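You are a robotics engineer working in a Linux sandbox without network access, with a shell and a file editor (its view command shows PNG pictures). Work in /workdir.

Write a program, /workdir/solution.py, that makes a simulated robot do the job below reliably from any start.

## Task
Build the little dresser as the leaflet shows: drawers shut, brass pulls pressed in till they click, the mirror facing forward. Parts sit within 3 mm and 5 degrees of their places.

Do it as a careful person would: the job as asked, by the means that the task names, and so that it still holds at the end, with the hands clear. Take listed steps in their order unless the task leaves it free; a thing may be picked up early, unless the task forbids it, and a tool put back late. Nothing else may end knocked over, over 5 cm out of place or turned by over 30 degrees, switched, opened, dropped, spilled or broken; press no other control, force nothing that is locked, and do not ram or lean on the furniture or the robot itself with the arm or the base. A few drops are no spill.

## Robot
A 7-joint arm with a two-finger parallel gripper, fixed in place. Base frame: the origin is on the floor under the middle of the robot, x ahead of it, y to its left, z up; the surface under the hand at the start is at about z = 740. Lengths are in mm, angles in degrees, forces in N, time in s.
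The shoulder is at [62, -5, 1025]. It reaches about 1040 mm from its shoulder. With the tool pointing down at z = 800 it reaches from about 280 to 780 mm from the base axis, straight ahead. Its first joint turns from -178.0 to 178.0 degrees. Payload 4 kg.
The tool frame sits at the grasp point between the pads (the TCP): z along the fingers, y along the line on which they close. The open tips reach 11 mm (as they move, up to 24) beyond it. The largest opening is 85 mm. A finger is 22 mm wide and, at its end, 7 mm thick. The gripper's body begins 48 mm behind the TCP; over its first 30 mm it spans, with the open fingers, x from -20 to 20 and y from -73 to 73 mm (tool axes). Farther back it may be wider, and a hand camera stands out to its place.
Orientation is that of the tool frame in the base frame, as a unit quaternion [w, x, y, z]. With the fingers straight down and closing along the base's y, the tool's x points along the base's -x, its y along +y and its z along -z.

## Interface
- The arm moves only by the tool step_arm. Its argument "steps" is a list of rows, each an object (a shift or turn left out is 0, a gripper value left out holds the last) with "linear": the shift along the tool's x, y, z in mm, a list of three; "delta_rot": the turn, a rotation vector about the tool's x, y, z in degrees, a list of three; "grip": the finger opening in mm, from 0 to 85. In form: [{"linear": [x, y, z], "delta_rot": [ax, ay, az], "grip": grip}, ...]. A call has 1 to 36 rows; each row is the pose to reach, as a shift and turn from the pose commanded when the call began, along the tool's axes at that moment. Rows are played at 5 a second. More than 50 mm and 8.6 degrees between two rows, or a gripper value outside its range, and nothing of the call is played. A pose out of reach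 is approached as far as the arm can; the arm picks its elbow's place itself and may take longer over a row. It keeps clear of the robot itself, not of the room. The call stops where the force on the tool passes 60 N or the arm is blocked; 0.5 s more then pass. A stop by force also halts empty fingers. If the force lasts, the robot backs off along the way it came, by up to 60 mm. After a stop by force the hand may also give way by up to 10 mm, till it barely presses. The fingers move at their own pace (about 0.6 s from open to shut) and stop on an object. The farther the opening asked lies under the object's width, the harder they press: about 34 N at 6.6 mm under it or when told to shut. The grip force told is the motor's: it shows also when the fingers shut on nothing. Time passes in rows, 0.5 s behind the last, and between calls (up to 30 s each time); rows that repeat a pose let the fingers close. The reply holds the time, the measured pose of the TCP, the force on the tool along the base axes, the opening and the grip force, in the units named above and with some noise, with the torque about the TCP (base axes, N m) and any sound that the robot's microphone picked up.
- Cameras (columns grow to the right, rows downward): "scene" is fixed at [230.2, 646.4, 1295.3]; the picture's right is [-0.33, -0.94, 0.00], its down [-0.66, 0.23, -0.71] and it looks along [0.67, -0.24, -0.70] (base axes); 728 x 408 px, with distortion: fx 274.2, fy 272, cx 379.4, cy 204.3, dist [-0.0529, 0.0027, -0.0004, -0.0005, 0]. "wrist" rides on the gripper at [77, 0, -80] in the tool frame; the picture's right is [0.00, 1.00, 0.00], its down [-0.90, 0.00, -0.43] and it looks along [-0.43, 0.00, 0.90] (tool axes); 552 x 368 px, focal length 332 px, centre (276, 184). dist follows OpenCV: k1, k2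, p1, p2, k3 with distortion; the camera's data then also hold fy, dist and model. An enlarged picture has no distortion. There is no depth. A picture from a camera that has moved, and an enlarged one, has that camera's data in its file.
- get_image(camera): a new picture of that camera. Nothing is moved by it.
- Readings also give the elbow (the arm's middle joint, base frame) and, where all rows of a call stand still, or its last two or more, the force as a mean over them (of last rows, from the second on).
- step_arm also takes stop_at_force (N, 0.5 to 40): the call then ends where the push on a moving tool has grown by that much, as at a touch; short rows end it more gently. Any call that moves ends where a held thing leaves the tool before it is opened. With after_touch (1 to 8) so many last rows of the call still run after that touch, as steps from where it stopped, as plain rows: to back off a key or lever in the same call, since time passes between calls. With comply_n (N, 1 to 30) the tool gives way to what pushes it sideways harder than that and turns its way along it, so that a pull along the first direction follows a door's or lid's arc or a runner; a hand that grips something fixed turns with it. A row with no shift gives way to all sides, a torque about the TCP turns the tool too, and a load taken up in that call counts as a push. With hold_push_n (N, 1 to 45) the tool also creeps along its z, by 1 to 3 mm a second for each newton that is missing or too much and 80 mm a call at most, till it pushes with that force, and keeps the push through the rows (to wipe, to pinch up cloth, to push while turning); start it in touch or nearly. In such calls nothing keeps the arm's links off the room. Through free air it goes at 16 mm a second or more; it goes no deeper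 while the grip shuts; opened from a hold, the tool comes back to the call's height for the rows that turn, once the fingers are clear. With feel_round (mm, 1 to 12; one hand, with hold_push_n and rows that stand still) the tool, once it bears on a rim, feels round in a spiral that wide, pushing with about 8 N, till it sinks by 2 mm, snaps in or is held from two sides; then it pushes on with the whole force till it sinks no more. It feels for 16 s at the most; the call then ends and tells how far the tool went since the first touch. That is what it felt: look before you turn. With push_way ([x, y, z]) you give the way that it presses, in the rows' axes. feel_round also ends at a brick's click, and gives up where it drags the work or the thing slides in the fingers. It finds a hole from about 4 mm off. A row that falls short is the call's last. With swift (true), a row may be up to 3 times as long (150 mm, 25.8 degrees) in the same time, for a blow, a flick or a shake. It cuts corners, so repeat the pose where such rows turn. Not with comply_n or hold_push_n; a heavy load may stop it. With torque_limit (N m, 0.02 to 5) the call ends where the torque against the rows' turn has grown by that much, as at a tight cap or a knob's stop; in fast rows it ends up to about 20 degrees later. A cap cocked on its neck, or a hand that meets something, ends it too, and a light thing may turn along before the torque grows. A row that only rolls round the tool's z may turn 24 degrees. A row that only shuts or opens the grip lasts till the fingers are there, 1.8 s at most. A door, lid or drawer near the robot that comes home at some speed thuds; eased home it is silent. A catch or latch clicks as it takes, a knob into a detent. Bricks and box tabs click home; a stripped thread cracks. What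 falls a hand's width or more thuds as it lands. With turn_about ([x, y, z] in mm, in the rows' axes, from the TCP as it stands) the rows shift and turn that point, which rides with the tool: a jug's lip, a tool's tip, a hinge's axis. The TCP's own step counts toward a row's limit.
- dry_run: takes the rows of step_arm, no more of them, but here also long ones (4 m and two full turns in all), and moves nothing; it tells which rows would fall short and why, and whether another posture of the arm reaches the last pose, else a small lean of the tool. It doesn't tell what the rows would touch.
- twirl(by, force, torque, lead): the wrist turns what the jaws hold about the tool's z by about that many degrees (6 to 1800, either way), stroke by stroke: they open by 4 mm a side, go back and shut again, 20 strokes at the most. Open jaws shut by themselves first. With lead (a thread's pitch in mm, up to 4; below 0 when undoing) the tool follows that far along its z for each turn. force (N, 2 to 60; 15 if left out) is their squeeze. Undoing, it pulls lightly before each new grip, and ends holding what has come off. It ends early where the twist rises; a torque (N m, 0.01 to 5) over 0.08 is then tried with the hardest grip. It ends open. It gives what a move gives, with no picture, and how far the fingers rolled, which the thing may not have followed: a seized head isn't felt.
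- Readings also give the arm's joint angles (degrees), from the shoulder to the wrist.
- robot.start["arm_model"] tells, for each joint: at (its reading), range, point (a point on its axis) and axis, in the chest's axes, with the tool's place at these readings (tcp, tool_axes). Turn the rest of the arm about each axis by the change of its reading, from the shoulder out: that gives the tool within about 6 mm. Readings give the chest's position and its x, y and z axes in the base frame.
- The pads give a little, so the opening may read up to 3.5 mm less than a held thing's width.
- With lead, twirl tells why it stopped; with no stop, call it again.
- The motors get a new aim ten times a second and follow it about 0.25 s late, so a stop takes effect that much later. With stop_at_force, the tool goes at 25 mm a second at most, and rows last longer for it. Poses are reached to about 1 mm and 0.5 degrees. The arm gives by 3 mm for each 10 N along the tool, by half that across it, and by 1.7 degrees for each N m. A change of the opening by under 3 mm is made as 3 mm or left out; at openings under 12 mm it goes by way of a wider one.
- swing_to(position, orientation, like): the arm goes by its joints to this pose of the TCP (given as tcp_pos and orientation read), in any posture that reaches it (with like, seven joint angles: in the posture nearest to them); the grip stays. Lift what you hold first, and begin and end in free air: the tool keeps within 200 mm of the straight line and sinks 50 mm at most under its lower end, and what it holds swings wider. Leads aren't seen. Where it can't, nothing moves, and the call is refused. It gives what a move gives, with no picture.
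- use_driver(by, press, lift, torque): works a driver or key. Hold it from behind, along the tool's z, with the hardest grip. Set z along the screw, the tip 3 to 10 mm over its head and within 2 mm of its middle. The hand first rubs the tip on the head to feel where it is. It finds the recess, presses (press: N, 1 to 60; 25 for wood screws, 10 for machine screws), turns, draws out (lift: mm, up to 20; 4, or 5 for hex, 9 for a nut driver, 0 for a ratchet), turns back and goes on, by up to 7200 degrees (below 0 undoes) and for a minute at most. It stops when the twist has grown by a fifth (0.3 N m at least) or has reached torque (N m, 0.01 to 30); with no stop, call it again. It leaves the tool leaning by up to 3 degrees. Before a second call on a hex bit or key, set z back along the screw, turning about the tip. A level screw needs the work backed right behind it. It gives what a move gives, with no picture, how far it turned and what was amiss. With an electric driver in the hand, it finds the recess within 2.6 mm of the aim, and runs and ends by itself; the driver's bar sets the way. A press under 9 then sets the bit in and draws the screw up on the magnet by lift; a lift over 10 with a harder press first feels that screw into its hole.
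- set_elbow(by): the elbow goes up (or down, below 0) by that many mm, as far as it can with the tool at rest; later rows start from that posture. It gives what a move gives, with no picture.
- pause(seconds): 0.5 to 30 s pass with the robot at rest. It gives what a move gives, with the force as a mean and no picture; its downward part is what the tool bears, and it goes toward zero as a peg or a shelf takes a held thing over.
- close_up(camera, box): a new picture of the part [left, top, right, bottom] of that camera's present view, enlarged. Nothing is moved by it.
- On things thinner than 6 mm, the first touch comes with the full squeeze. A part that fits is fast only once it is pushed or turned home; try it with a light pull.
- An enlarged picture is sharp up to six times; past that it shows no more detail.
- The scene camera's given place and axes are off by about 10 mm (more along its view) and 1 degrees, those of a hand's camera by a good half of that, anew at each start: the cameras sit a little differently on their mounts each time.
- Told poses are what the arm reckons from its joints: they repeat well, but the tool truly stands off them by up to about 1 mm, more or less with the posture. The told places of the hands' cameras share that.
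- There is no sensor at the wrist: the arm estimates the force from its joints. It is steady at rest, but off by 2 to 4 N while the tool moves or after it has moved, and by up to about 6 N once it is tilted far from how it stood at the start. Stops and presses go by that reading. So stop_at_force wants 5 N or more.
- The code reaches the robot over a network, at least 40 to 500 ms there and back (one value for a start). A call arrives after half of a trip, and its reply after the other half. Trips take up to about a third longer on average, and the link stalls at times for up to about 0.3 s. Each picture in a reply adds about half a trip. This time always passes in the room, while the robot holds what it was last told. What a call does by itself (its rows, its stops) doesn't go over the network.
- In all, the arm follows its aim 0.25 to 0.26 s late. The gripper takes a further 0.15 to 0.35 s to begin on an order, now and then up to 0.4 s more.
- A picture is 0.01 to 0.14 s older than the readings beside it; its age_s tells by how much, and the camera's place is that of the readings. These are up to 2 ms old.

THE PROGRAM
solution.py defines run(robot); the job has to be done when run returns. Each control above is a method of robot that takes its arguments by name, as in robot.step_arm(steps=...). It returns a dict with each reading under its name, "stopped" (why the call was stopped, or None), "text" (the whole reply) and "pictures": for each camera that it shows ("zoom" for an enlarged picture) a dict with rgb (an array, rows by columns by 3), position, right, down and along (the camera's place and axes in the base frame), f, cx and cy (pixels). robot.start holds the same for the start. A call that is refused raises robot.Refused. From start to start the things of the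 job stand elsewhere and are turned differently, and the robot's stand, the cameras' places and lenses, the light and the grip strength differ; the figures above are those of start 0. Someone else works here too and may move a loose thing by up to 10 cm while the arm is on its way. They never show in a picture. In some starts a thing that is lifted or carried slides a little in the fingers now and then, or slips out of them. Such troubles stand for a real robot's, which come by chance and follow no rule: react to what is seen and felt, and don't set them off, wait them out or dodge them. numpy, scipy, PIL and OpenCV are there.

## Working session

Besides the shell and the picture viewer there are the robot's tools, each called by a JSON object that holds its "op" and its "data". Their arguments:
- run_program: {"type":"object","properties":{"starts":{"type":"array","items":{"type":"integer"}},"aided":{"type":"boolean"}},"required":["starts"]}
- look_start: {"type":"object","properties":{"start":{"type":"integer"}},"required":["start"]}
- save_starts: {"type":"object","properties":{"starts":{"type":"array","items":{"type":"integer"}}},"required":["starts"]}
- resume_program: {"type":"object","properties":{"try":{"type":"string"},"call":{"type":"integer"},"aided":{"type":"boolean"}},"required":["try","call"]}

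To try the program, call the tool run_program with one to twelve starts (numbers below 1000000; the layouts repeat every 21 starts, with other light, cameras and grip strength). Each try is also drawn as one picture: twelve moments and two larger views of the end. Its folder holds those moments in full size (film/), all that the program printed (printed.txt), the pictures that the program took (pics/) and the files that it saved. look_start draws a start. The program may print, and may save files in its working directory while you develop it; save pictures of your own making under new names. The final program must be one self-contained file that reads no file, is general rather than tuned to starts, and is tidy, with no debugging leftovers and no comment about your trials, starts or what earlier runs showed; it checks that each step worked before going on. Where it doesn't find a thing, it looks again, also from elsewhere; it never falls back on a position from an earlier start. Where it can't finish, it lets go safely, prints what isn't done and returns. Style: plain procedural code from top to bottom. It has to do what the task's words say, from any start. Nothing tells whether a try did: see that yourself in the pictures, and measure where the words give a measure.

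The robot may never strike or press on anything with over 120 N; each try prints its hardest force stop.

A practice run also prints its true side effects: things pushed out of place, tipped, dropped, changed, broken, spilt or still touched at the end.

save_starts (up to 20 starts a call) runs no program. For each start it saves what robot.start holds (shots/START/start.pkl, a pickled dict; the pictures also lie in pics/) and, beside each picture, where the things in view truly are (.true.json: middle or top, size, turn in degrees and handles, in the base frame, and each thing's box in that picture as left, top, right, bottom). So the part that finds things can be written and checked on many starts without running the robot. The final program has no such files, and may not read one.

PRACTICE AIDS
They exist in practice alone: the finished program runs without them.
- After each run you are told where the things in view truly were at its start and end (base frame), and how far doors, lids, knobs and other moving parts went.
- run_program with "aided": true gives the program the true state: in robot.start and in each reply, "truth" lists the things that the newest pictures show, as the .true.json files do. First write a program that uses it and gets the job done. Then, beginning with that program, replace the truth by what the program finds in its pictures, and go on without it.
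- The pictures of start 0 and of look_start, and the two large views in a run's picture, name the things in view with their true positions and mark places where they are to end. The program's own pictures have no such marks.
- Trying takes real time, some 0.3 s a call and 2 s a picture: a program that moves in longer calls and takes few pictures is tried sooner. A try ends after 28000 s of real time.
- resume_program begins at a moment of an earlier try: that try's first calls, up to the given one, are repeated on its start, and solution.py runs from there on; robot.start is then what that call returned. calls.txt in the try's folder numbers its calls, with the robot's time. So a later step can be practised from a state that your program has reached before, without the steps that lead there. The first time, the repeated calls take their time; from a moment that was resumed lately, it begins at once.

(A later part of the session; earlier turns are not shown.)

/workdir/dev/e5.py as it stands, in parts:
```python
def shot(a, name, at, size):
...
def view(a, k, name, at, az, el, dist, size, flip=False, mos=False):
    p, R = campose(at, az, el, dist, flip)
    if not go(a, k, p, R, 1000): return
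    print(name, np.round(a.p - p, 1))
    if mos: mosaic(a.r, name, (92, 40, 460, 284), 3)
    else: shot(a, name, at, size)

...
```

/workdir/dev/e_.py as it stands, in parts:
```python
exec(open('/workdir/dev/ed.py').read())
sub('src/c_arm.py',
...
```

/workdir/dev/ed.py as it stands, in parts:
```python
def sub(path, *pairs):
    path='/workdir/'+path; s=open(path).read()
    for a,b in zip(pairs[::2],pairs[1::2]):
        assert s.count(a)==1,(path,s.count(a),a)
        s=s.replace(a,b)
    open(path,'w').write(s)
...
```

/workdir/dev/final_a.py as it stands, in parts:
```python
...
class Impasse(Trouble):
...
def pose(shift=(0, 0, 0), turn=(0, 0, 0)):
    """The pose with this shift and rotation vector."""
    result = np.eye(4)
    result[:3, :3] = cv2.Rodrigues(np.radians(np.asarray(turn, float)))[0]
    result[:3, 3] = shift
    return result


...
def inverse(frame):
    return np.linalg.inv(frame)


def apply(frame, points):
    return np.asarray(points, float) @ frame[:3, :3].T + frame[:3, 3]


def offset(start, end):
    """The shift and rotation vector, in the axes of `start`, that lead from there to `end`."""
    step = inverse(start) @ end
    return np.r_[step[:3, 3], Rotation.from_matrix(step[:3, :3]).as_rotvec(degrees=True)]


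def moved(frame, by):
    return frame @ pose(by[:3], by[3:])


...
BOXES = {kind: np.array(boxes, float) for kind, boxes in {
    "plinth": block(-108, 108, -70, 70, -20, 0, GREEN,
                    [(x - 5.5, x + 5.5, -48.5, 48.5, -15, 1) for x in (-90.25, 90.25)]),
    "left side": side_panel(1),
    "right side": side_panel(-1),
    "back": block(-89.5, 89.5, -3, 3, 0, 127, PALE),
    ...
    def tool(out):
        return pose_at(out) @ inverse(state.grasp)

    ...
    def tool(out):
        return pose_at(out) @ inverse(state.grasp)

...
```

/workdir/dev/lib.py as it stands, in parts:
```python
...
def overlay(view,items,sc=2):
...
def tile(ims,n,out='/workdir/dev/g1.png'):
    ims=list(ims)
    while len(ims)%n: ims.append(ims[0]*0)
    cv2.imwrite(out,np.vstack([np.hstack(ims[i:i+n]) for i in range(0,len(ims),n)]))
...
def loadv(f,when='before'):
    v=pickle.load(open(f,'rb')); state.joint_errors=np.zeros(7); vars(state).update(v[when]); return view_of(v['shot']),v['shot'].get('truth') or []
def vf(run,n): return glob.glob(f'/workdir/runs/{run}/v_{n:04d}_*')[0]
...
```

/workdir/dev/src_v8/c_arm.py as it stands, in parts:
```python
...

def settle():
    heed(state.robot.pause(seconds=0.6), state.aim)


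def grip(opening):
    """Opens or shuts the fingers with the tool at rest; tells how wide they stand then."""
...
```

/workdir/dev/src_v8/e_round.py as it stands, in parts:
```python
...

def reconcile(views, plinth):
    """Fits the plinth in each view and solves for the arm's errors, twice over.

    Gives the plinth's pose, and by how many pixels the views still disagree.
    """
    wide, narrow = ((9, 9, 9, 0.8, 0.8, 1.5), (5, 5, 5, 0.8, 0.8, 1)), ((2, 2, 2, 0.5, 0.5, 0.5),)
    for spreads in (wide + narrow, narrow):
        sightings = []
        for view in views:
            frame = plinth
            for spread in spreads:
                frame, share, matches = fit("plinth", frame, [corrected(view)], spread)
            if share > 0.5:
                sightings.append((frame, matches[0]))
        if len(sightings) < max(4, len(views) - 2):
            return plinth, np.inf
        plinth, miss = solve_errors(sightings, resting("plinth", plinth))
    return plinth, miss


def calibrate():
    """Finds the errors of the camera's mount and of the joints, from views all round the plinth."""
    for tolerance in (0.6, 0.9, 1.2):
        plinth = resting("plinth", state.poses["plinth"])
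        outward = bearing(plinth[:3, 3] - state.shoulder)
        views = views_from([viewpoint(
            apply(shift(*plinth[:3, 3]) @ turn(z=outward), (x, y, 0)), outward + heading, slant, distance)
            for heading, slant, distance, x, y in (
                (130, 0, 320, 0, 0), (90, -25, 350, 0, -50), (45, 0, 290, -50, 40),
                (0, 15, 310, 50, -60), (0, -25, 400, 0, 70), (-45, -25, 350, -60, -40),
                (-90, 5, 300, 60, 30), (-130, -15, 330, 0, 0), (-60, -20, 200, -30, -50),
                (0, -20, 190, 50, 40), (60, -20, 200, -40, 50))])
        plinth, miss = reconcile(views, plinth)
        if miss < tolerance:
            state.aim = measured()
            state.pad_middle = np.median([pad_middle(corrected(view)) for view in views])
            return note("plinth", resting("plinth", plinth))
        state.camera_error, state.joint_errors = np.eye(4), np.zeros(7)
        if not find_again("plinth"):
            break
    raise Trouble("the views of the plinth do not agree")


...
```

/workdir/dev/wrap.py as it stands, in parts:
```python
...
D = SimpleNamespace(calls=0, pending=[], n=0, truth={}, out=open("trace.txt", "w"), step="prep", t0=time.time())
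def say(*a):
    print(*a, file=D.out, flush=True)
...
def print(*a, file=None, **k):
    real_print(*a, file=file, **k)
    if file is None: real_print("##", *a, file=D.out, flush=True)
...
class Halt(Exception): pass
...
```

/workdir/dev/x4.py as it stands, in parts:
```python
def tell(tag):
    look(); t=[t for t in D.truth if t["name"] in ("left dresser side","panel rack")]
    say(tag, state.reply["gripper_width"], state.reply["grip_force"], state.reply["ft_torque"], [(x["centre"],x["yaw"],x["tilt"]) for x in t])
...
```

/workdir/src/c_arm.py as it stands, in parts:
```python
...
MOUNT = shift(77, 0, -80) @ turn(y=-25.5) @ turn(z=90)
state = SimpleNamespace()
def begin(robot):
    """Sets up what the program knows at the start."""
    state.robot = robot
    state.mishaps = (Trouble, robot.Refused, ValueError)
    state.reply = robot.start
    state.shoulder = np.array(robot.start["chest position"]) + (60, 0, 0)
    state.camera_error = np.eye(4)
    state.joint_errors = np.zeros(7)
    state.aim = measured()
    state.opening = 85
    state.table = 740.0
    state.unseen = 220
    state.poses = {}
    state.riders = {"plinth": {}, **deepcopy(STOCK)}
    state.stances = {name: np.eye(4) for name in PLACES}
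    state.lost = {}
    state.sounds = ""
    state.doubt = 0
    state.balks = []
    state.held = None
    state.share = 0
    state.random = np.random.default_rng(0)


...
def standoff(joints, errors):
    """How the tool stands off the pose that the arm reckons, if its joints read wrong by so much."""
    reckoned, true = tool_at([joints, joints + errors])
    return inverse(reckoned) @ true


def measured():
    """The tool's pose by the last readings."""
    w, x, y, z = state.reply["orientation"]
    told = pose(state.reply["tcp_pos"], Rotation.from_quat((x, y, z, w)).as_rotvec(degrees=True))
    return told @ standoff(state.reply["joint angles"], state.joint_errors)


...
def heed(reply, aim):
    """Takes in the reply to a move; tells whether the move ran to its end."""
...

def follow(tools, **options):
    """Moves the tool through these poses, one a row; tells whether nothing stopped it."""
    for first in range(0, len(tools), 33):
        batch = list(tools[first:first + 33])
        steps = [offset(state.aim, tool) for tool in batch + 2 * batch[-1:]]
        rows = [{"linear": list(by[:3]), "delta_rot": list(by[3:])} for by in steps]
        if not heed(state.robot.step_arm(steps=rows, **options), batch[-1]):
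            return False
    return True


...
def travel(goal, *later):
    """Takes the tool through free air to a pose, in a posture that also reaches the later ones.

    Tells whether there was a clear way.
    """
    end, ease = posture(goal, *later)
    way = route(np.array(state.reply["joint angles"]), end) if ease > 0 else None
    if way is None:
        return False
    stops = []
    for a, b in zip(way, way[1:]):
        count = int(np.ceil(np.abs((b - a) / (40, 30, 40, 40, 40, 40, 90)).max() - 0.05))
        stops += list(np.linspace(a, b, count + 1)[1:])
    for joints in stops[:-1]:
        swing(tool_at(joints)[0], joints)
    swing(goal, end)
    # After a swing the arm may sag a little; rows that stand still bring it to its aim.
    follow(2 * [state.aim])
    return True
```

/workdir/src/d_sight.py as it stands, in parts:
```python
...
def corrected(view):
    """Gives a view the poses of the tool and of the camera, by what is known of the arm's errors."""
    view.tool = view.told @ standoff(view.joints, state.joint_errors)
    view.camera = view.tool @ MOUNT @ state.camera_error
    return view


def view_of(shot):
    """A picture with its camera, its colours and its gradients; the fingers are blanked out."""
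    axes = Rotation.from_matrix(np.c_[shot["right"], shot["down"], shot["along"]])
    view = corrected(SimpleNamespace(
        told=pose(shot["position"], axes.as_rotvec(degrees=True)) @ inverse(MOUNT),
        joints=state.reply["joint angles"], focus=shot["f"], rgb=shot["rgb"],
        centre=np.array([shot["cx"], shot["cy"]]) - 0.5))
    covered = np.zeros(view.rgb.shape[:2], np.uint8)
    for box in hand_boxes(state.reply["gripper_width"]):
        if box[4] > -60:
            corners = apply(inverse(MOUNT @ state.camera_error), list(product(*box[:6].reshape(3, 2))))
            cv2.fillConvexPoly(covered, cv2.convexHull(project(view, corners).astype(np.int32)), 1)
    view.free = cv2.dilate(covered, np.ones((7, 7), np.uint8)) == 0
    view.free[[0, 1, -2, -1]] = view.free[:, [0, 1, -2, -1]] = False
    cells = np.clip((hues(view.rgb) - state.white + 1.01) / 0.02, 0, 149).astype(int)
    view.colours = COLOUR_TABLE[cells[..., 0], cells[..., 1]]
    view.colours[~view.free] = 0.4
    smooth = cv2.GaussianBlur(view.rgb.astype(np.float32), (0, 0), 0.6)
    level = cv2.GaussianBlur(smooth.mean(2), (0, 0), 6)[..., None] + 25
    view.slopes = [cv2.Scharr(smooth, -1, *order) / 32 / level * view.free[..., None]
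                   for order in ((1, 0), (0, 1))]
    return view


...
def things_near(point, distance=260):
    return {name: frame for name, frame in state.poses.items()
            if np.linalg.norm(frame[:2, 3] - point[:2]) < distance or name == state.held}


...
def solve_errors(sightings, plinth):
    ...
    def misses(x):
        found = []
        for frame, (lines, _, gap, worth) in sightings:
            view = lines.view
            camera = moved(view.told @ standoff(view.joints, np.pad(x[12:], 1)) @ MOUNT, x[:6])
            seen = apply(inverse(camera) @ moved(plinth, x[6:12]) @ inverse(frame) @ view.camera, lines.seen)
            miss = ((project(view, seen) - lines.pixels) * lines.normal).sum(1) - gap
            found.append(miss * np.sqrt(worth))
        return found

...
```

```bash
cd /workdir && export OMP_NUM_THREADS=1 && cat dev/ed.py && python3 - <<'E'
exec(open('/workdir/dev/ed.py').read())
sub('/workdir/src/c_arm.py',
'''    # After a swing the arm may sag a little; rows that stand still bring it to its aim.
    follow(2 * [state.aim])
''','''    settle()
''',
'''def follow(tools, **options):''','''def settle():
    heed(state.robot.pause(seconds=0.6), state.aim)


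def follow(tools, **options):''',
'''def measured():
    """The tool's pose by the last readings."""
    w, x, y, z = state.reply["orientation"]
    told = pose(state.reply["tcp_pos"], Rotation.from_quat((x, y, z, w)).as_rotvec(degrees=True))
    return told @ standoff(state.reply["joint angles"], state.joint_errors)
''','''def reading():
    """The tool's pose as the arm last told it."""
    w, x, y, z = state.reply["orientation"]
    return pose(state.reply["tcp_pos"], Rotation.from_quat((x, y, z, w)).as_rotvec(degrees=True))


def measured():
    """The tool's pose by the last readings and by what is known of the arm's errors."""
    return reading() @ standoff(state.reply["joint angles"], state.joint_errors)
''',
'''    state.camera_error = np.eye(4)
''','''    state.mount = MOUNT
    state.camera_error = np.eye(4)
''')
sub('/workdir/src/d_sight.py',
'''    view.tool = view.told @ standoff(view.joints, state.joint_errors)
    view.camera = view.tool @ MOUNT @ state.camera_error
''','''    view.told = view.told_camera @ inverse(state.mount)
    view.tool = view.told @ standoff(view.joints, state.joint_errors)
    view.camera = view.tool @ state.mount @ state.camera_error
''',
'''        told=pose(shot["position"], axes.as_rotvec(degrees=True)) @ inverse(MOUNT),
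''','''        told_camera=pose(shot["position"], axes.as_rotvec(degrees=True)), reading=reading(),
''',
'''            corners = apply(inverse(MOUNT @ state.camera_error), list(product(*box[:6].reshape(3, 2))))
''','''            corners = apply(inverse(view.camera) @ view.tool, list(product(*box[:6].reshape(3, 2))))
''',
'''np.pad(x[12:], 1)) @ MOUNT, x[:6])''','''np.pad(x[12:], 1)) @ state.mount, x[:6])''')
sub('/workdir/src/e_round.py',
'''def reconcile(views, plinth):''','''def told_mount(views):
    """The camera's pose on the tool, as the data of these views and the readings beside them tell."""
    shifts = [offset(view.reading @ MOUNT, view.told_camera) for view in views]
    return moved(MOUNT, np.sum(shifts, 0) / len(shifts)) if views else MOUNT


def reconcile(views, plinth):''',
'''        plinth, miss = reconcile(views, plinth)
''','''        state.mount = told_mount(views)
        plinth, miss = reconcile(views, plinth)
''')
E
sed -i 's|np.sum(shifts, 0) / len(shifts)|np.mean(shifts, 0)|' src/e_round.py
diff <(cat dev/src_v8/*.py) <(cat src/*.py); ls runs/037_start148; grep -n "MOUNT" src/*.py dev/wrap.py dev/lib.py
```

```text
def sub(path, *pairs):
    path='/workdir/'+path; s=open(path).read()
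    for a,b in zip(pairs[::2],pairs[1::2]):
        assert s.count(a)==1,(path,s.count(a),a)
        s=s.replace(a,b)
    open(path,'w').write(s)
def redef(path,name,text):
    import re
    path='/workdir/'+path; s=open(path).read()
    m=re.search(r'^def %s\(.*?(?=^\S|\Z)'%name,s,re.S|re.M); assert m,name
    m2=re.compile(r'^(?=\S)',re.M).search(s,m.start()+1); end=m2.start() if m2 else len(s)
    open(path,'w').write(s[:m.start()]+(text.strip('\n')+'\n\n\n' if text else '')+s[end:])
400,403d399
< def settle():
<     heed(state.robot.pause(seconds=0.6), state.aim)
< 
< 
522c518,519
<     settle()
---
>     # After a swing the arm may sag a little; rows that stand still bring it to its aim.
>     follow(2 * [state.aim])
787,789c784,786
<         trials = state.random.normal(size=(1200, 6)) * spread * scale
<         trials[:300] *= 0.3
<         score = -0.5 * (((error + trials) / spread) ** 2).sum(1)
---
>         draws = state.random.normal(size=(1200, 6)) * spread * scale
>         draws[:300] *= 0.3
>         score = -0.5 * (((error + draws) / spread) ** 2).sum(1)
791c788
<             moves = slope @ trials.T
---
>             moves = slope @ draws.T
797c794
<         error += trials[np.argsort(-score)[:4]].mean(0)
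---
>         error += draws[np.argsort(-score)[:4]].mean(0)
894c891
<         for spread in ((6, 6, 2, 0.4, 0.4, 4), (2, 2, 2, 0.4, 0.4, 1.5)):
---
>         for spread in ((6, 6, 8, 0.4, 0.4, 4), (2, 2, 3, 0.4, 0.4, 1.5)):
901a899
>         note(name, resting(name, state.poses[name]))
1083,1085c1081,1083
<         trials = jitter(frames, pivot, scale * np.array(spread), 30)
<         scores = likeness(name, trials, all_clues, **detail).reshape(-1, 30)
<         frames = trials[scores.argmax(1) + 30 * np.arange(len(frames))]
---
>         draws = jitter(frames, pivot, scale * np.array(spread), 30)
>         scores = likeness(name, draws, all_clues, **detail).reshape(-1, 30)
>         frames = draws[scores.argmax(1) + 30 * np.arange(len(frames))]
calls.txt
film
film.png
pics
printed.txt
solution.py
src/c_arm.py:8:MOUNT = shift(77, 0, -80) @ turn(y=-25.5) @ turn(z=90)
src/d_sight.py:93:    view.camera = view.tool @ MOUNT @ state.camera_error
src/d_sight.py:101:        told=pose(shot["position"], axes.as_rotvec(degrees=True)) @ inverse(MOUNT),
src/d_sight.py:107:            corners = apply(inverse(MOUNT @ state.camera_error), list(product(*box[:6].reshape(3, 2))))
src/d_sight.py:403:            camera = moved(view.told @ standoff(view.joints, np.pad(x[12:], 1)) @ MOUNT, x[:6])
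src/e_round.py:11:    camera = tool @ MOUNT
src/e_round.py:34:        camera = tool @ MOUNT
src/f_plan.py:28:            camera = tool @ MOUNTTraceback (most recent call last):
  File "<stdin>", line 2, in <module>
  File "<string>", line 2, in sub
FileNotFoundError: [Errno 2] No such file or directory: '/workdir//workdir/src/c_arm.py'
```

```bash
cd /workdir && export OMP_NUM_THREADS=1 && python3 - <<'E'
exec(open('/workdir/dev/ed.py').read())
sub('src/c_arm.py',
'''    # After a swing the arm may sag a little; rows that stand still bring it to its aim.
    follow(2 * [state.aim])
''','''    settle()
''',
'''def follow(tools, **options):''','''def settle():
    heed(state.robot.pause(seconds=0.6), state.aim)


def follow(tools, **options):''',
'''def measured():
    """The tool's pose by the last readings."""
    w, x, y, z = state.reply["orientation"]
    told = pose(state.reply["tcp_pos"], Rotation.from_quat((x, y, z, w)).as_rotvec(degrees=True))
    return told @ standoff(state.reply["joint angles"], state.joint_errors)
''','''def reading():
    """The tool's pose as the arm last told it."""
    w, x, y, z = state.reply["orientation"]
    return pose(state.reply["tcp_pos"], Rotation.from_quat((x, y, z, w)).as_rotvec(degrees=True))


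def measured():
    """The tool's pose by the last readings and by what is known of the arm's errors."""
    return reading() @ standoff(state.reply["joint angles"], state.joint_errors)
''',
'''    state.camera_error = np.eye(4)
''','''    state.mount = MOUNT
    state.camera_error = np.eye(4)
''')
sub('src/d_sight.py',
'''    view.tool = view.told @ standoff(view.joints, state.joint_errors)
    view.camera = view.tool @ MOUNT @ state.camera_error
''','''    view.told = view.told_camera @ inverse(state.mount)
    view.tool = view.told @ standoff(view.joints, state.joint_errors)
    view.camera = view.tool @ state.mount @ state.camera_error
''',
'''        told=pose(shot["position"], axes.as_rotvec(degrees=True)) @ inverse(MOUNT),
''','''        told_camera=pose(shot["position"], axes.as_rotvec(degrees=True)), reading=reading(),
''',
'''            corners = apply(inverse(MOUNT @ state.camera_error), list(product(*box[:6].reshape(3, 2))))
''','''            corners = apply(inverse(view.camera) @ view.tool, list(product(*box[:6].reshape(3, 2))))
''',
'''np.pad(x[12:], 1)) @ MOUNT, x[:6])''','''np.pad(x[12:], 1)) @ state.mount, x[:6])''')
sub('src/e_round.py',
'''def reconcile(views, plinth):''','''def told_mount(views):
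    """The camera's pose on the tool, as the data of these views and the readings beside them tell."""
    misses = [offset(view.reading @ MOUNT, view.told_camera) for view in views]
    return moved(MOUNT, np.mean(misses, 0)) if views else MOUNT


def reconcile(views, plinth):''',
'''        plinth, miss = reconcile(views, plinth)
''','''        state.mount = told_mount(views)
        plinth, miss = reconcile(views, plinth)
''')
E
diff <(cat dev/src_v8/*.py) <(cat src/*.py); cat > dev/x10.py <<'E'
real_advance = advance
def advance(name):
    if D.calls > 125: raise Halt()
    return real_advance(name)
real_creep = creep
def creep(goal, force, pace=2.0):
    r = real_creep(goal, force, pace); say("     left", offset(measured(), goal).round(1)); return r
real_told_mount = told_mount
def told_mount(views):
    r = real_told_mount(views); say("mount", offset(MOUNT, r)); return r
E
python3 dev/mk.py extra=dev/x10.py noov
```

```text
212a213
>     state.mount = MOUNT
282,283c283,284
< def measured():
<     """The tool's pose by the last readings."""
---
> def reading():
>     """The tool's pose as the arm last told it."""
285,286c286,291
<     told = pose(state.reply["tcp_pos"], Rotation.from_quat((x, y, z, w)).as_rotvec(degrees=True))
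<     return told @ standoff(state.reply["joint angles"], state.joint_errors)
---
>     return pose(state.reply["tcp_pos"], Rotation.from_quat((x, y, z, w)).as_rotvec(degrees=True))
> 
> 
> def measured():
>     """The tool's pose by the last readings and by what is known of the arm's errors."""
>     return reading() @ standoff(state.reply["joint angles"], state.joint_errors)
400,403d404
< def settle():
<     heed(state.robot.pause(seconds=0.6), state.aim)
< 
< 
410a412,415
> def settle():
>     heed(state.robot.pause(seconds=0.6), state.aim)
> 
> 
616a622
>     view.told = view.told_camera @ inverse(state.mount)
618c624
<     view.camera = view.tool @ MOUNT @ state.camera_error
---
>     view.camera = view.tool @ state.mount @ state.camera_error
626c632
<         told=pose(shot["position"], axes.as_rotvec(degrees=True)) @ inverse(MOUNT),
---
>         told_camera=pose(shot["position"], axes.as_rotvec(degrees=True)), reading=reading(),
632c638
<             corners = apply(inverse(MOUNT @ state.camera_error), list(product(*box[:6].reshape(3, 2))))
---
>             corners = apply(inverse(view.camera) @ view.tool, list(product(*box[:6].reshape(3, 2))))
787,789c793,795
<         trials = state.random.normal(size=(1200, 6)) * spread * scale
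<         trials[:300] *= 0.3
<         score = -0.5 * (((error + trials) / spread) ** 2).sum(1)
---
>         draws = state.random.normal(size=(1200, 6)) * spread * scale
>         draws[:300] *= 0.3
>         score = -0.5 * (((error + draws) / spread) ** 2).sum(1)
791c797
<             moves = slope @ trials.T
---
>             moves = slope @ draws.T
797c803
<         error += trials[np.argsort(-score)[:4]].mean(0)
---
>         error += draws[np.argsort(-score)[:4]].mean(0)
894c900
<         for spread in ((6, 6, 2, 0.4, 0.4, 4), (2, 2, 2, 0.4, 0.4, 1.5)):
---
>         for spread in ((6, 6, 8, 0.4, 0.4, 4), (2, 2, 3, 0.4, 0.4, 1.5)):
901a908
>         note(name, resting(name, state.poses[name]))
927c934
<             camera = moved(view.told @ standoff(view.joints, np.pad(x[12:], 1)) @ MOUNT, x[:6])
---
>             camera = moved(view.told @ standoff(view.joints, np.pad(x[12:], 1)) @ state.mount, x[:6])
1083,1085c1090,1092
<         trials = jitter(frames, pivot, scale * np.array(spread), 30)
<         scores = likeness(name, trials, all_clues, **detail).reshape(-1, 30)
<         frames = trials[scores.argmax(1) + 30 * np.arange(len(frames))]
---
>         draws = jitter(frames, pivot, scale * np.array(spread), 30)
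>         scores = likeness(name, draws, all_clues, **detail).reshape(-1, 30)
>         frames = draws[scores.argmax(1) + 30 * np.arange(len(frames))]
1415a1423,1428
> def told_mount(views):
>     """The camera's pose on the tool, as the data of these views and the readings beside them tell."""
>     misses = [offset(view.reading @ MOUNT, view.told_camera) for view in views]
>     return moved(MOUNT, np.mean(misses, 0)) if views else MOUNT
> 
> 
1447a1461
>         state.mount = told_mount(views)
2823 lines
```

{"op": "run_program", "data": {"starts": [153]}}

```text
start 153: the program ran to its end; ended at 398 s after 192 calls; force stops 0; side effects: none; picture: runs/042_start153/film.png
truly, at the start (base frame, mm): dresser plinth middle [551.0, 84.0, 751.0], turned 172.0 degrees; left dresser side middle [574.0, 307.0, 821.0], turned -109.0 degrees; right dresser side middle [555.0, 253.0, 821.0], turned -109.0 degrees; back panel middle [595.0, 375.0, 810.0], turned -19.0 degrees; little drawer middle [360.0, -106.0, 760.0], turned -90.0 degrees; little drawer middle [514.0, -232.0, 760.0], turned -90.0 degrees; little drawer middle [448.0, -424.0, 760.0], turned -163.0 degrees; dresser top middle [348.0, 307.0, 758.0], turned 79.0 degrees; mirror post middle [622.0, -269.0, 793.0], turned -88.0 degrees; mirror post middle [624.0, -319.0, 793.0], turned -88.0 degrees; framed mirror middle [615.0, 432.0, 796.0], turned -19.0 degrees; brass pull middle [626.0, -60.0, 755.0], turned -94.0 degrees; brass pull middle [623.0, -100.0, 755.0], turned -94.0 degrees; brass pull middle [620.0, -140.0, 755.0], turned -94.0 degrees; post holder middle [623.0, -294.0, 748.0], turned -88.0 degrees; knob holder middle [623.0, -100.0, 746.0], turned -94.0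 degrees
truly, at the end (base frame, mm): dresser plinth middle [551.0, 84.0, 751.0], turned 172.0 degrees; left dresser side middle [636.0, 68.0, 822.0], turned 172.0 degrees; right dresser side middle [465.0, 92.0, 822.0], turned 172.0 degrees; back panel middle [598.0, 379.0, 810.0], turned -19.0 degrees; little drawer middle [360.0, -106.0, 760.0], turned -90.0 degrees; little drawer middle [514.0, -232.0, 760.0], turned -90.0 degrees; little drawer middle [448.0, -424.0, 760.0], turned -163.0 degrees; dresser top middle [348.0, 307.0, 758.0], turned 79.0 degrees; mirror post middle [622.0, -269.0, 793.0], turned -88.0 degrees; mirror post middle [624.0, -319.0, 793.0], turned -88.0 degrees; framed mirror middle [615.0, 432.0, 796.0], turned -19.0 degrees; brass pull middle [626.0, -60.0, 755.0], turned -94.0 degrees; brass pull middle [623.0, -100.0, 755.0], turned -94.0 degrees; brass pull middle [620.0, -140.0, 755.0], turned -94.0 degrees; panel rack middle [583.0, 341.0, 750.0], turned -109.0 degrees
At the back: the back met something on its way in.
calls 192 real 723 s
```

```bash
cd /workdir && cp dev/final_a.py solution.py; grep -n "mount\|^camera" runs/042_start153/trace.txt; awk '/== right side/{p=1} p' runs/042_start153/trace.txt | cut -c1-200
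```

```text
1:mount [-0.09  0.17  2.72 -0.01  0.03 -0.02]
11:camera [ -0.78  -2.54 -16.49  -0.27  -0.06  -0.34] [ 0.    0.01  0.07 -0.03 -0.02  0.01  0.  ] pad 0.09
== right side from call 72, real 279 s
-- plan #72 right side -1 w10 tool [  0.   4. 128. 125. 125.  -5.]  1s
 #73 take g60 at [500.9, 123.4, 863.0] F [-1 -2  0] w 60.0  
 v77 rack refine 0.62/838 0.0 0.5 0.0 0.0 -0.1 -0.1 
 v77 rack refine 0.71/162 0.0 0.4 0.0 -0.0 0.0 -0.1 
 v78 right side _stock 0.86/564 -0.0 -0.2 0.1 -0.1 -0.0 0.0 
 #79 take g26 at [559.4, 248.1, 962.4] F [-2  0  0] w 25.9  
 #80 take [ 0.1 -0.1 54.7] at [554.8, 250.1, 907.3] F [-1  0  0] w 25.9  
     left [ 0.1  0.5 -0.7  0.2 -0.1  0. ]
 #81 take [ 0. -0. 20.] at [552.8, 250.1, 888.1] F [-2  1  0] w 25.9  
     left [ 0.3 -0.2  0.  -0.2  0.2  0. ]
 #82 take g0 at [552.8, 250.0, 888.2] F [-2  1  0] w 10.0  
 #83 lift [ -3.    0.  -33.9] at [553.1, 250.0, 922.1] F [ 1  0 -2] w 10.0  
     left [-0.  -0.2  0.1 -0.2  0.2  0. ]
 v87 right side t_held 0.96/246 1.3 -0.1 0.0 0.0 -0.5 0.0 
 v87 plinth resser 0.96/343 0.0 -0.4 -0.5 0.0 0.0 -0.1 
 #88 put_in [-1.5 -0.8  0.5] at [461.8, 94.4, 939.7] F [-1  0 -2] w 10.0  
     left [ 0.4  0.5  0.1 -0.   0.3  0.1]
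 #89 put_in [ 2.5 -0.  30.9] at [462.3, 94.0, 908.6] F [-2  0  0] w 10.0  
     left [ 0.   1.1  0.  -0.   0.3  0.1]
 v91 right side t_held 0.92/237 1.0 -0.2 0.1 0.0 -0.6 0.1 
 v91 plinth resser 0.93/344 -0.1 -0.0 0.1 0.0 0.1 0.0 
 #92 put_in [0.5 0.6 2. ] at [461.0, 93.8, 906.8] F [-1 -1 -1] w 10.0  
     left [-0.1 -0.2  0.2 -0.2  0.1  0. ]
!#93 push_home [ 1.6 -0.  19.5] at [461.9, 93.9, 890.0] F [-3  1  4] w 10.0  
     left [ 0.4  0.6  2.9 -0.1  0.1  0. ]
 #94 let_go g26 at [461.7, 93.7, 890.0] F [-2  1 -1] w 25.9  
 #95 let_go [ -0.   0. -75.] at [460.9, 87.7, 962.2] F [-1 -1 -1] w 26.4  
     left [ 0.   0.4  0.4  0.2 -0.  -0.1]
 v96 plinth resser 0.89/402 0.1 0.4 -0.1 -0.0 0.1 0.0 
 v96 right side _place 0.94/203 -0.1 -0.2 -0.0 -0.1 0.2 0.1 
   placed right side [-0.14 -0.15 -0.02 -0.14 -0.    0.08]
== left side from call 96, real 375 s
-- plan #96 left side -1 w10 tool [  0.   4. 128. 125. 125.  -5.]  1s
 #97 take g60 at [460.9, 87.8, 962.1] F [-1 -1 -1] w 60.4  
 v101 rack refine 0.81/764 -0.0 -0.3 -0.2 -0.0 -0.0 0.0 
 v102 left side _stock 0.85/482 -0.0 0.2 0.1 0.0 0.0 0.1 
 #103 take g26 at [580.6, 308.4, 962.4] F [-1 -1 -2] w 25.9  
 #104 take [ 0.9  0.2 55. ] at [577.0, 309.2, 907.7] F [ 0 -1 -1] w 25.9  
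     left [-1.  -0.5 -0.   0.2 -0.1  0.1]
 #105 take [ 0.  0. 20.] at [575.4, 309.6, 887.8] F [-1 -1  1] w 25.9  
     left [-1.1 -0.6  0.   0.3 -0.2  0.1]
 #106 take g0 at [575.5, 310.0, 887.9] F [-1 -1  1] w 10.0  
 #107 lift [ -3.    0.  -33.9] at [575.2, 310.0, 921.5] F [-1 -1 -1] w 10.0  
     left [-0.8 -0.3 -0.3  0.3 -0.2  0.1]
 v112 left side t_held 0.97/243 0.4 -0.0 0.7 0.1 0.1 -0.1 
 v112 plinth resser 0.89/427 0.0 0.0 0.5 -0.0 0.1 -0.0 
 #113 put_in [-0.  -0.5 -1.5] at [640.2, 66.0, 941.0] F [-1  1 -2] w 10.0  
     left [-0.9  0.5  0.1 -0.   0.2 -0.1]
 #114 put_in [ 2.7 -0.  30.9] at [640.3, 66.8, 910.2] F [-1  0 -1] w 10.0  
     left [-0.1  0.5  0.2 -0.   0.2 -0.1]
 v116 left side t_held 0.96/242 0.3 -0.0 0.5 0.0 0.2 -0.1 
 v116 plinth resser 0.84/415 0.4 0.2 -0.1 -0.0 0.1 -0.0 
 #117 put_in [0.1 0.5 2.3] at [639.5, 66.5, 907.6] F [-1  0 -1] w 10.0  
     left [-0.2  0.1 -0.3  0.   0.2 -0.1]
 #118 push_home [ 1.7 -0.  19.9] at [640.1, 67.0, 889.4] F [0 0 2] w 10.0  
     left [ 0.5  0.6  1.4  0.1 -0.1 -0.2]
 #119 let_go g26 at [639.6, 66.9, 888.0] F [ 0  0 -1] w 25.9  
 #120 let_go [  0.   0. -75.] at [639.2, 59.9, 962.6] F [-2 -1  0] w 26.4  
     left [-0.2  0.7  0.   0.   0.  -0.2]
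 v121 plinth resser 0.90/483 -0.0 0.1 -0.4 -0.0 -0.0 -0.1 
 v121 left side _place 0.96/172 0.2 0.3 -0.3 0.0 -0.1 0.1 
   placed left side [ 0.25  0.25 -0.31  0.05 -0.43  0.06]
== back from call 121, real 459 s
-- plan #121 back -2 w6 tool [ 30.   0. 120. 180.   0.   0.]  1s
 #122 take g60 at [639.1, 60.0, 962.4] F [-2 -1  0] w 60.4  
 v125 rack refine 0.81/591 0.1 -0.2 -0.4 -0.0 -0.2 0.0 
 v126 back _stock 0.92/388 0.2 -0.0 -0.1 -3.5 -0.0 0.0 
 #127 take g34 at [622.1, 361.9, 941.0] F [ 0 -1 -2] w 34.4  
 #128 take [ 0.5  0.3 55.6] at [622.0, 361.1, 885.0] F [-1  0  0] w 34.0  
     left [-0.  -0.4 -0.3  0.1  0.2 -0.1]
 #129 take [ 0.  0. 20.] at [622.0, 361.3, 865.4] F [ 0 -1 -2] w 34.0  
     left [ 0.  -0.2  0.1  0.1  0.2 -0.1]
 #130 take g0 at [622.1, 361.3, 865.5] F [ 0 -1 -2] w 6.0  
 #131 lift [  0.   0. -34.] at [622.0, 361.2, 899.1] F [-3 -1 -2] w 6.0  
     left [-0.  -0.3 -0.2  0.   0.1 -0.1]
 v138 back t_held 0.68/150 -0.0 0.2 0.2 -0.3 1.1 0.5 
-- slid back [-5.3  0.  11.1 -0.  -0.  -0. ]
 v138 plinth resser 0.83/811 0.3 -0.0 0.0 0.1 0.6 -0.0 
 v138 left side resser 0.89/57 -0.2 0.4 -0.0 -0.0 -0.3 -0.1 
 v138 right side resser 0.84/430 -0.2 -0.1 0.0 0.0 0.3 0.0 
 #139 put_in [  6.1   0.1 -11.7] at [507.1, 35.1, 1061.2] F [-2 -1 -2] w 6.0  
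     left [0.8 0.  0.3 0.3 0.1 0.1]
!#140 put_in [ 0.7  0.2 35. ] at [507.1, 35.2, 1040.8] F [-1  0  0] w 6.0 stopped in row 9: touch 
     left [ 1.2 -0.  14.9  0.2  0.4  0.1]
 #141 put_in [  0.2  -0.1 -20.1] at [506.6, 35.3, 1061.2] F [ 0  0 -1] w 6.0  
 v143 back t_held 0.68/143 -0.8 0.3 0.1 -0.7 1.1 0.5 
 v143 plinth resser 0.86/756 -0.5 0.1 -0.5 0.0 -0.8 -0.1 
 v143 left side resser 0.90/63 0.1 -0.3 0.0 0.0 0.5 0.0 
 v143 right side resser 0.87/383 0.4 0.1 0.0 0.0 -0.2 -0.1 
 #144 put_in [-1.2 -0.1  0.7] at [507.3, 34.5, 1060.2] F [ 0  0 -1] w 6.0  
     left [ 0.2  0.5 -0.2  0.4 -0.1  0.1]
!#145 put_in [ 0.7  0.4 35. ] at [508.7, 34.2, 1035.3] F [ 1 -2  0] w 6.0 stopped in row 12: touch 
     left [1.9 0.7 9.8 0.4 0.4 0. ]
 #146 put_in [  1.    0.5 -25.2] at [506.6, 35.8, 1059.9] F [0 0 0] w 6.0  
 v148 back t_held 0.66/145 -1.1 0.4 0.1 -1.0 1.1 0.5 
 v148 plinth resser 0.83/714 0.1 -0.3 0.0 0.0 -0.0 0.1 
 v148 left side resser 0.87/67 -0.1 0.1 0.0 0.0 0.0 0.0 
 v148 right side resser 0.81/326 -0.0 0.1 -0.0 0.0 0.0 0.1 
 #149 put_in [-1.2 -0.6 -0.4] at [507.0, 34.9, 1059.7] F [ 0 -1  0] w 6.0  
## At the back: the back met something on its way in.
-- recover #149 lost [] held back
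 v151 back t_held 0.66/145 -0.8 0.4 0.1 -1.0 1.2 0.5 
!#157 set_down swing_to at [638.5, 358.4, 953.6] F [ 8 -1 30] w 6.8  
!#158 set_down pause at [638.1, 358.5, 952.7] F [ 8 -1 29] w 6.8  
 v160 back t_held 0.34/160 1.7 -1.6 0.1 -0.3 0.5 -0.2 
 v162 back t_held 0.38/158 1.6 -1.6 0.1 0.1 0.6 -0.2 
 v162 rack refine 0.78/951 -0.1 -0.0 -0.2 0.0 0.0 0.0 
!#163 set_down [-12.4   6.3  54.3] at [638.8, 358.4, 947.6] F [-2  0 -1] w 6.5 stopped in row 4: touch 
     left [-14.3   6.8  50.8  -2.5  -2.    0.3]
!#164 set_down [-14.2   6.5  43.8] at [636.4, 354.1, 928.8] F [10 -4 25] w 6.0  
 v166 back t_held 0.78/133 -1.3 -0.0 0.0 0.2 0.6 -0.0 
 v166 rack refine 0.87/733 -0.4 -0.1 -0.1 0.0 -0.0 0.0 
!#167 set_down [-10.   -1.6  31.7] at [619.2, 362.6, 886.2] F [-2  0  0] w 6.0 stopped in row 8: touch 
     left [  9.2   0.1 -10.4   0.3   1.5   0. ]
 #168 set_down [  8.9   0.1 -17.4] at [628.5, 358.2, 902.1] F [ 0  2 -2] w 6.0  
 v170 back t_held 0.96/171 2.7 -0.1 -0.0 0.2 -1.3 0.0 
-- slid back [ 1.2  0.  -0.1  0.   9.1  0. ]
 v170 rack refine 0.87/653 0.3 0.2 -0.2 0.0 0.0 0.0 
 #171 set_down [-5.7 -0.8  6.1] at [624.3, 361.2, 895.8] F [-1  3 -1] w 6.0  
     left [-1.1  0.7 -0.6  0.2  0.4  0. ]
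 #172 wriggle [ 0.4 -0.2  7. ] at [623.5, 361.7, 890.0] F [-1  0 -2] w 6.0  
 #173 wriggle [1.8 0.8 1.7] at [624.3, 360.6, 887.7] F [ 1  1 -2] w 6.0  
!#174 set_down [ 2.9 -0.7 28.6] at [624.4, 361.2, 879.2] F [-3  1 -1] w 6.0 stopped in row 12: touch 
     left [ 1.7  0.6 20.2  0.4  0.1  0.2]
 #175 set_down [-0.1  0.  -0.7] at [624.6, 361.2, 879.7] F [-3  1 -3] w 6.0  
 #176 let_go g34 at [623.8, 360.8, 879.5] F [-2  1 -2] w 34.0  
!#177 let_go [  0.   0. -75.] at [631.4, 356.5, 943.6] F [0 1 0] w 34.0  {'out of reach, approached as far as the arm can': 'row 14 (row 14: joint 4 at its end (1 is at the shoulder); short by 6.0 mm 
     left [  0.8  -2.8 -10.9  -0.7  -0.1   0.1]
 v185 rack refine 0.80/989 0.1 0.3 -0.3 0.0 -0.2 -0.0 
 v192 plinth refine 0.74/618 0.2 0.0 -0.6 -0.0 0.1 0.0 
 v192 right side _parts 0.61/193 -0.6 -0.1 -0.1 -0.0 0.2 0.0 
 v192 left side _parts 0.85/246 0.1 -0.2 -0.3 -0.1 0.1 -0.2 
## calls 192 real 723 s
```

```bash
cd /workdir && export OMP_NUM_THREADS=1 && ls runs/042_start153/v_01[3-7]* && cat dev/lib.py && cat dev/replay.py
```

```text
runs/042_start153/v_0137_back_sight_held.pkl
runs/042_start153/v_0138_back_zoom_on.pkl
runs/042_start153/v_0142_back_sight_held.pkl
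runs/042_start153/v_0143_back_zoom_on.pkl
runs/042_start153/v_0147_back_sight_held.pkl
runs/042_start153/v_0148_back_zoom_on.pkl
runs/042_start153/v_0150_back_sight_held.pkl
runs/042_start153/v_0151_back_zoom_on.pkl
runs/042_start153/v_0152_back_put_aside.pkl
runs/042_start153/v_0159_back_sight_held.pkl
runs/042_start153/v_0160_back_zoom_on.pkl
runs/042_start153/v_0161_back_sight_held.pkl
runs/042_start153/v_0162_back_zoom_on.pkl
runs/042_start153/v_0165_back_sight_held.pkl
runs/042_start153/v_0166_back_zoom_on.pkl
runs/042_start153/v_0169_back_sight_held.pkl
runs/042_start153/v_0170_back_zoom_on.pkl
import pickle,time,sys,glob
for f in sorted(glob.glob('/workdir/src/*.py')): exec(compile(open(f).read(),f,'exec'))
state.doubt=0; state.balks=[]; state.joint_errors=np.zeros(7); camera_of=lambda v:v.camera
np.set_printoptions(precision=2,suppress=True,linewidth=190)
PAL=np.array([(128,128,128),(0,200,0),(0,60,255),(120,200,240),(200,0,200),(0,255,255),(255,200,0)],np.float32)
def load(run,s):
    st=pickle.load(open(f'/workdir/shots/{s%21}/start.pkl','rb')); begin(SimpleNamespace(start=st,Refused=KeyError))
    state.white=white_of(st['pictures']['wrist']['rgb'])
    L=pickle.load(open(f'/workdir/runs/{run}_start{s}/log.pkl','rb'))
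    truth={}
    for l in L:
        for t in l['truth'] or []: truth[(t['name'],tuple(t['centre']))]=t
    return L,list(truth.values())
def overlay(view,items,sc=2):
    im=cv2.resize((255*(view.rgb[:,:,::-1]/255.)**.75).astype(np.uint8),None,fx=sc,fy=sc,interpolation=cv2.INTER_CUBIC)
    for name,frame in items:
        l=edge_lines(name,dict(items),view,5)
        if not l or not len(l.seen): continue
        gap,w=nearest_edges(l,1.5)
        for p,g,ww,b in zip(l.pixels,gap,w,l.border):
            ok=abs(g)<1.3 and ww>(.15 if b else .05)
            cv2.circle(im,tuple(np.rint(((p+.5)*sc-.5)*8).astype(int)),8,((0,255,0) if b else (255,255,0)) if ok else ((0,0,255) if b else (255,0,255)),-1,cv2.LINE_AA,3)
    return im
def tile(ims,n,out='/workdir/dev/g1.png'):
    ims=list(ims)
    while len(ims)%n: ims.append(ims[0]*0)
    cv2.imwrite(out,np.vstack([np.hstack(ims[i:i+n]) for i in range(0,len(ims),n)]))
TRUE = {"plinth": "dresser plinth", "left side": "left dresser side", "right side": "right dresser side", "back": "back panel", "drawer": "little drawer", "top": "dresser top", "post": "mirror post", "mirror": "framed mirror", "pull": "brass pull", "rack": "panel rack", "post holder": "post holder", "pull holder": "knob holder", "leaflet": "dresser leaflet"}
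def true_of(T,name,frame):
    c=middle_of(name,frame); ts=[t for t in T if t['name']==TRUE[kind_of(name)]]
    return min(ts,key=lambda t:np.linalg.norm(c-t['centre'])) if ts else None
def err(T,name,frame):
    t=true_of(T,name,frame)
    return ((middle_of(name,frame)-t['centre'])@frame[:3,:3]).round(1) if t else None
def loadv(f,when='before'):
    v=pickle.load(open(f,'rb')); state.joint_errors=np.zeros(7); vars(state).update(v[when]); return view_of(v['shot']),v['shot'].get('truth') or []
def vf(run,n): return glob.glob(f'/workdir/runs/{run}/v_{n:04d}_*')[0]
def loadc(f):
    step,n,snap=pickle.load(open(f,'rb')); state.joint_errors=np.zeros(7); vars(state).update(snap); return step
def crop(v,name,frame,size=300,dots=True,margin=25):
    p=pixels_of(v,corners_of(name,frame)); c=(p.min(0)+p.max(0))/2; h=np.ptp(p,axis=0).max()/2+margin; k=size/2/h
    M=np.array([[k,0,size/2-k*c[0]],[0,k,size/2-k*c[1]]])
    im=cv2.warpAffine(np.uint8(255*(v.rgb[:,:,::-1]/255)**.7),M,(size,size),flags=cv2.INTER_CUBIC)
    l=dots and edge_lines(name,{**things_near(frame[:3,3]),name:frame},v,5)
    if l:
        for q in l.pixels: cv2.circle(im,tuple(np.rint(M@np.r_[q,1]).astype(int)),1,(255,255,0),-1)
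    return im
exec(open('/workdir/dev/lib.py').read())
import json
from PIL import Image
def plain_view(f):
    j=json.load(open(f[:-4]+'.json')); j['rgb']=np.array(Image.open(f).convert('RGB'))
    axes=Rotation.from_matrix(np.c_[j["right"], j["down"], j["along"]])
    tool=pose(j["position"], axes.as_rotvec(degrees=True)) @ inverse(MOUNT)
    state.reply=dict(state.reply); state.reply['joint angles']=posture(tool)[0]; state.reply['gripper_width']=85.2
    return view_of(j)
def replay(run):
    global views_from
    s=int(run.split('start')[1]); st=pickle.load(open(f'/workdir/shots/{s%21}/start.pkl','rb'))
    fs=sorted(glob.glob(f'runs/{run}/pics/*_wrist.png'))
    st['pictures']['wrist']['rgb']=np.array(Image.open(fs[0]).convert('RGB'))
    begin(SimpleNamespace(start=st,Refused=KeyError))
    cams=[np.array(json.load(open(f[:-4]+'.json'))['position']) for f in fs[1:45]]
    def views_from(tools,most=99):
        out=[]
        for t in tools:
            d=[np.linalg.norm((t@MOUNT)[:3,3]-c) for c in cams]
            if min(d)<25: out.append(plain_view(fs[1+int(np.argmin(d))]))
        return out[:most]
    return st
```

```bash
cd /workdir && export OMP_NUM_THREADS=1 && cat > /tmp/c3.py <<'E'
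exec(open('/workdir/dev/lib.py').read())
ims=[]
for n in (137,138,159,169):
    v,_=loadv(vf('042_start153',n),'after')
    items=[(k,f) for k,f in things_near(v.tool[:3,3],300).items() if k!='leaflet']
    ims.append(overlay(v,items,sc=2)[::1,::1])
    print(n, offset(np.eye(4),inverse(state.grasp)), offset(np.eye(4),inverse(state.at_first)))
tile([cv2.resize(i,None,fx=.8,fy=.8,interpolation=cv2.INTER_AREA) for i in ims],2)
print(BOXES['back']); print(state.hold)
E
python3 /tmp/c3.py
```

```text
137 [  35.61    0.2   131.44 -179.65   -0.79    1.82] [ 30.09   0.09 120.17 180.    -0.    -0.14]
138 [  35.61    0.2   131.44 -179.65   -0.79    1.82] [ 30.09   0.09 120.17 180.    -0.    -0.14]
159 [ 33.91  -1.5  131.37 179.93  -0.24  -1.06] [ 30.09   0.09 120.17 180.    -0.    -0.14]
169 [ 31.34   0.03 131.69 179.33   0.04 -12.28] [ 30.09   0.09 120.17 180.    -0.    -0.14]
[[-89.5  89.5  -3.    3.    0.  127.    3. ]]
namespace(tool=array([[  1.,   0.,   0.,  30.],
       [  0.,  -1.,  -0.,   0.],
       [  0.,   0.,  -1., 120.],
       [  0.,   0.,   0.,   1.]]), width=6, opening=34, cost=np.float64(2.4), skew=array([[1., 0., 0., 0.],
       [0., 1., 0., 0.],
       [0., 0., 1., 0.],
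       [0., 0., 0., 1.]]), patch=array([[1., 0., 0., 0.],
       [0., 1., 0., 0.],
       [0., 0., 1., 8.],
       [0., 0., 0., 1.]]), lever=inf)
```

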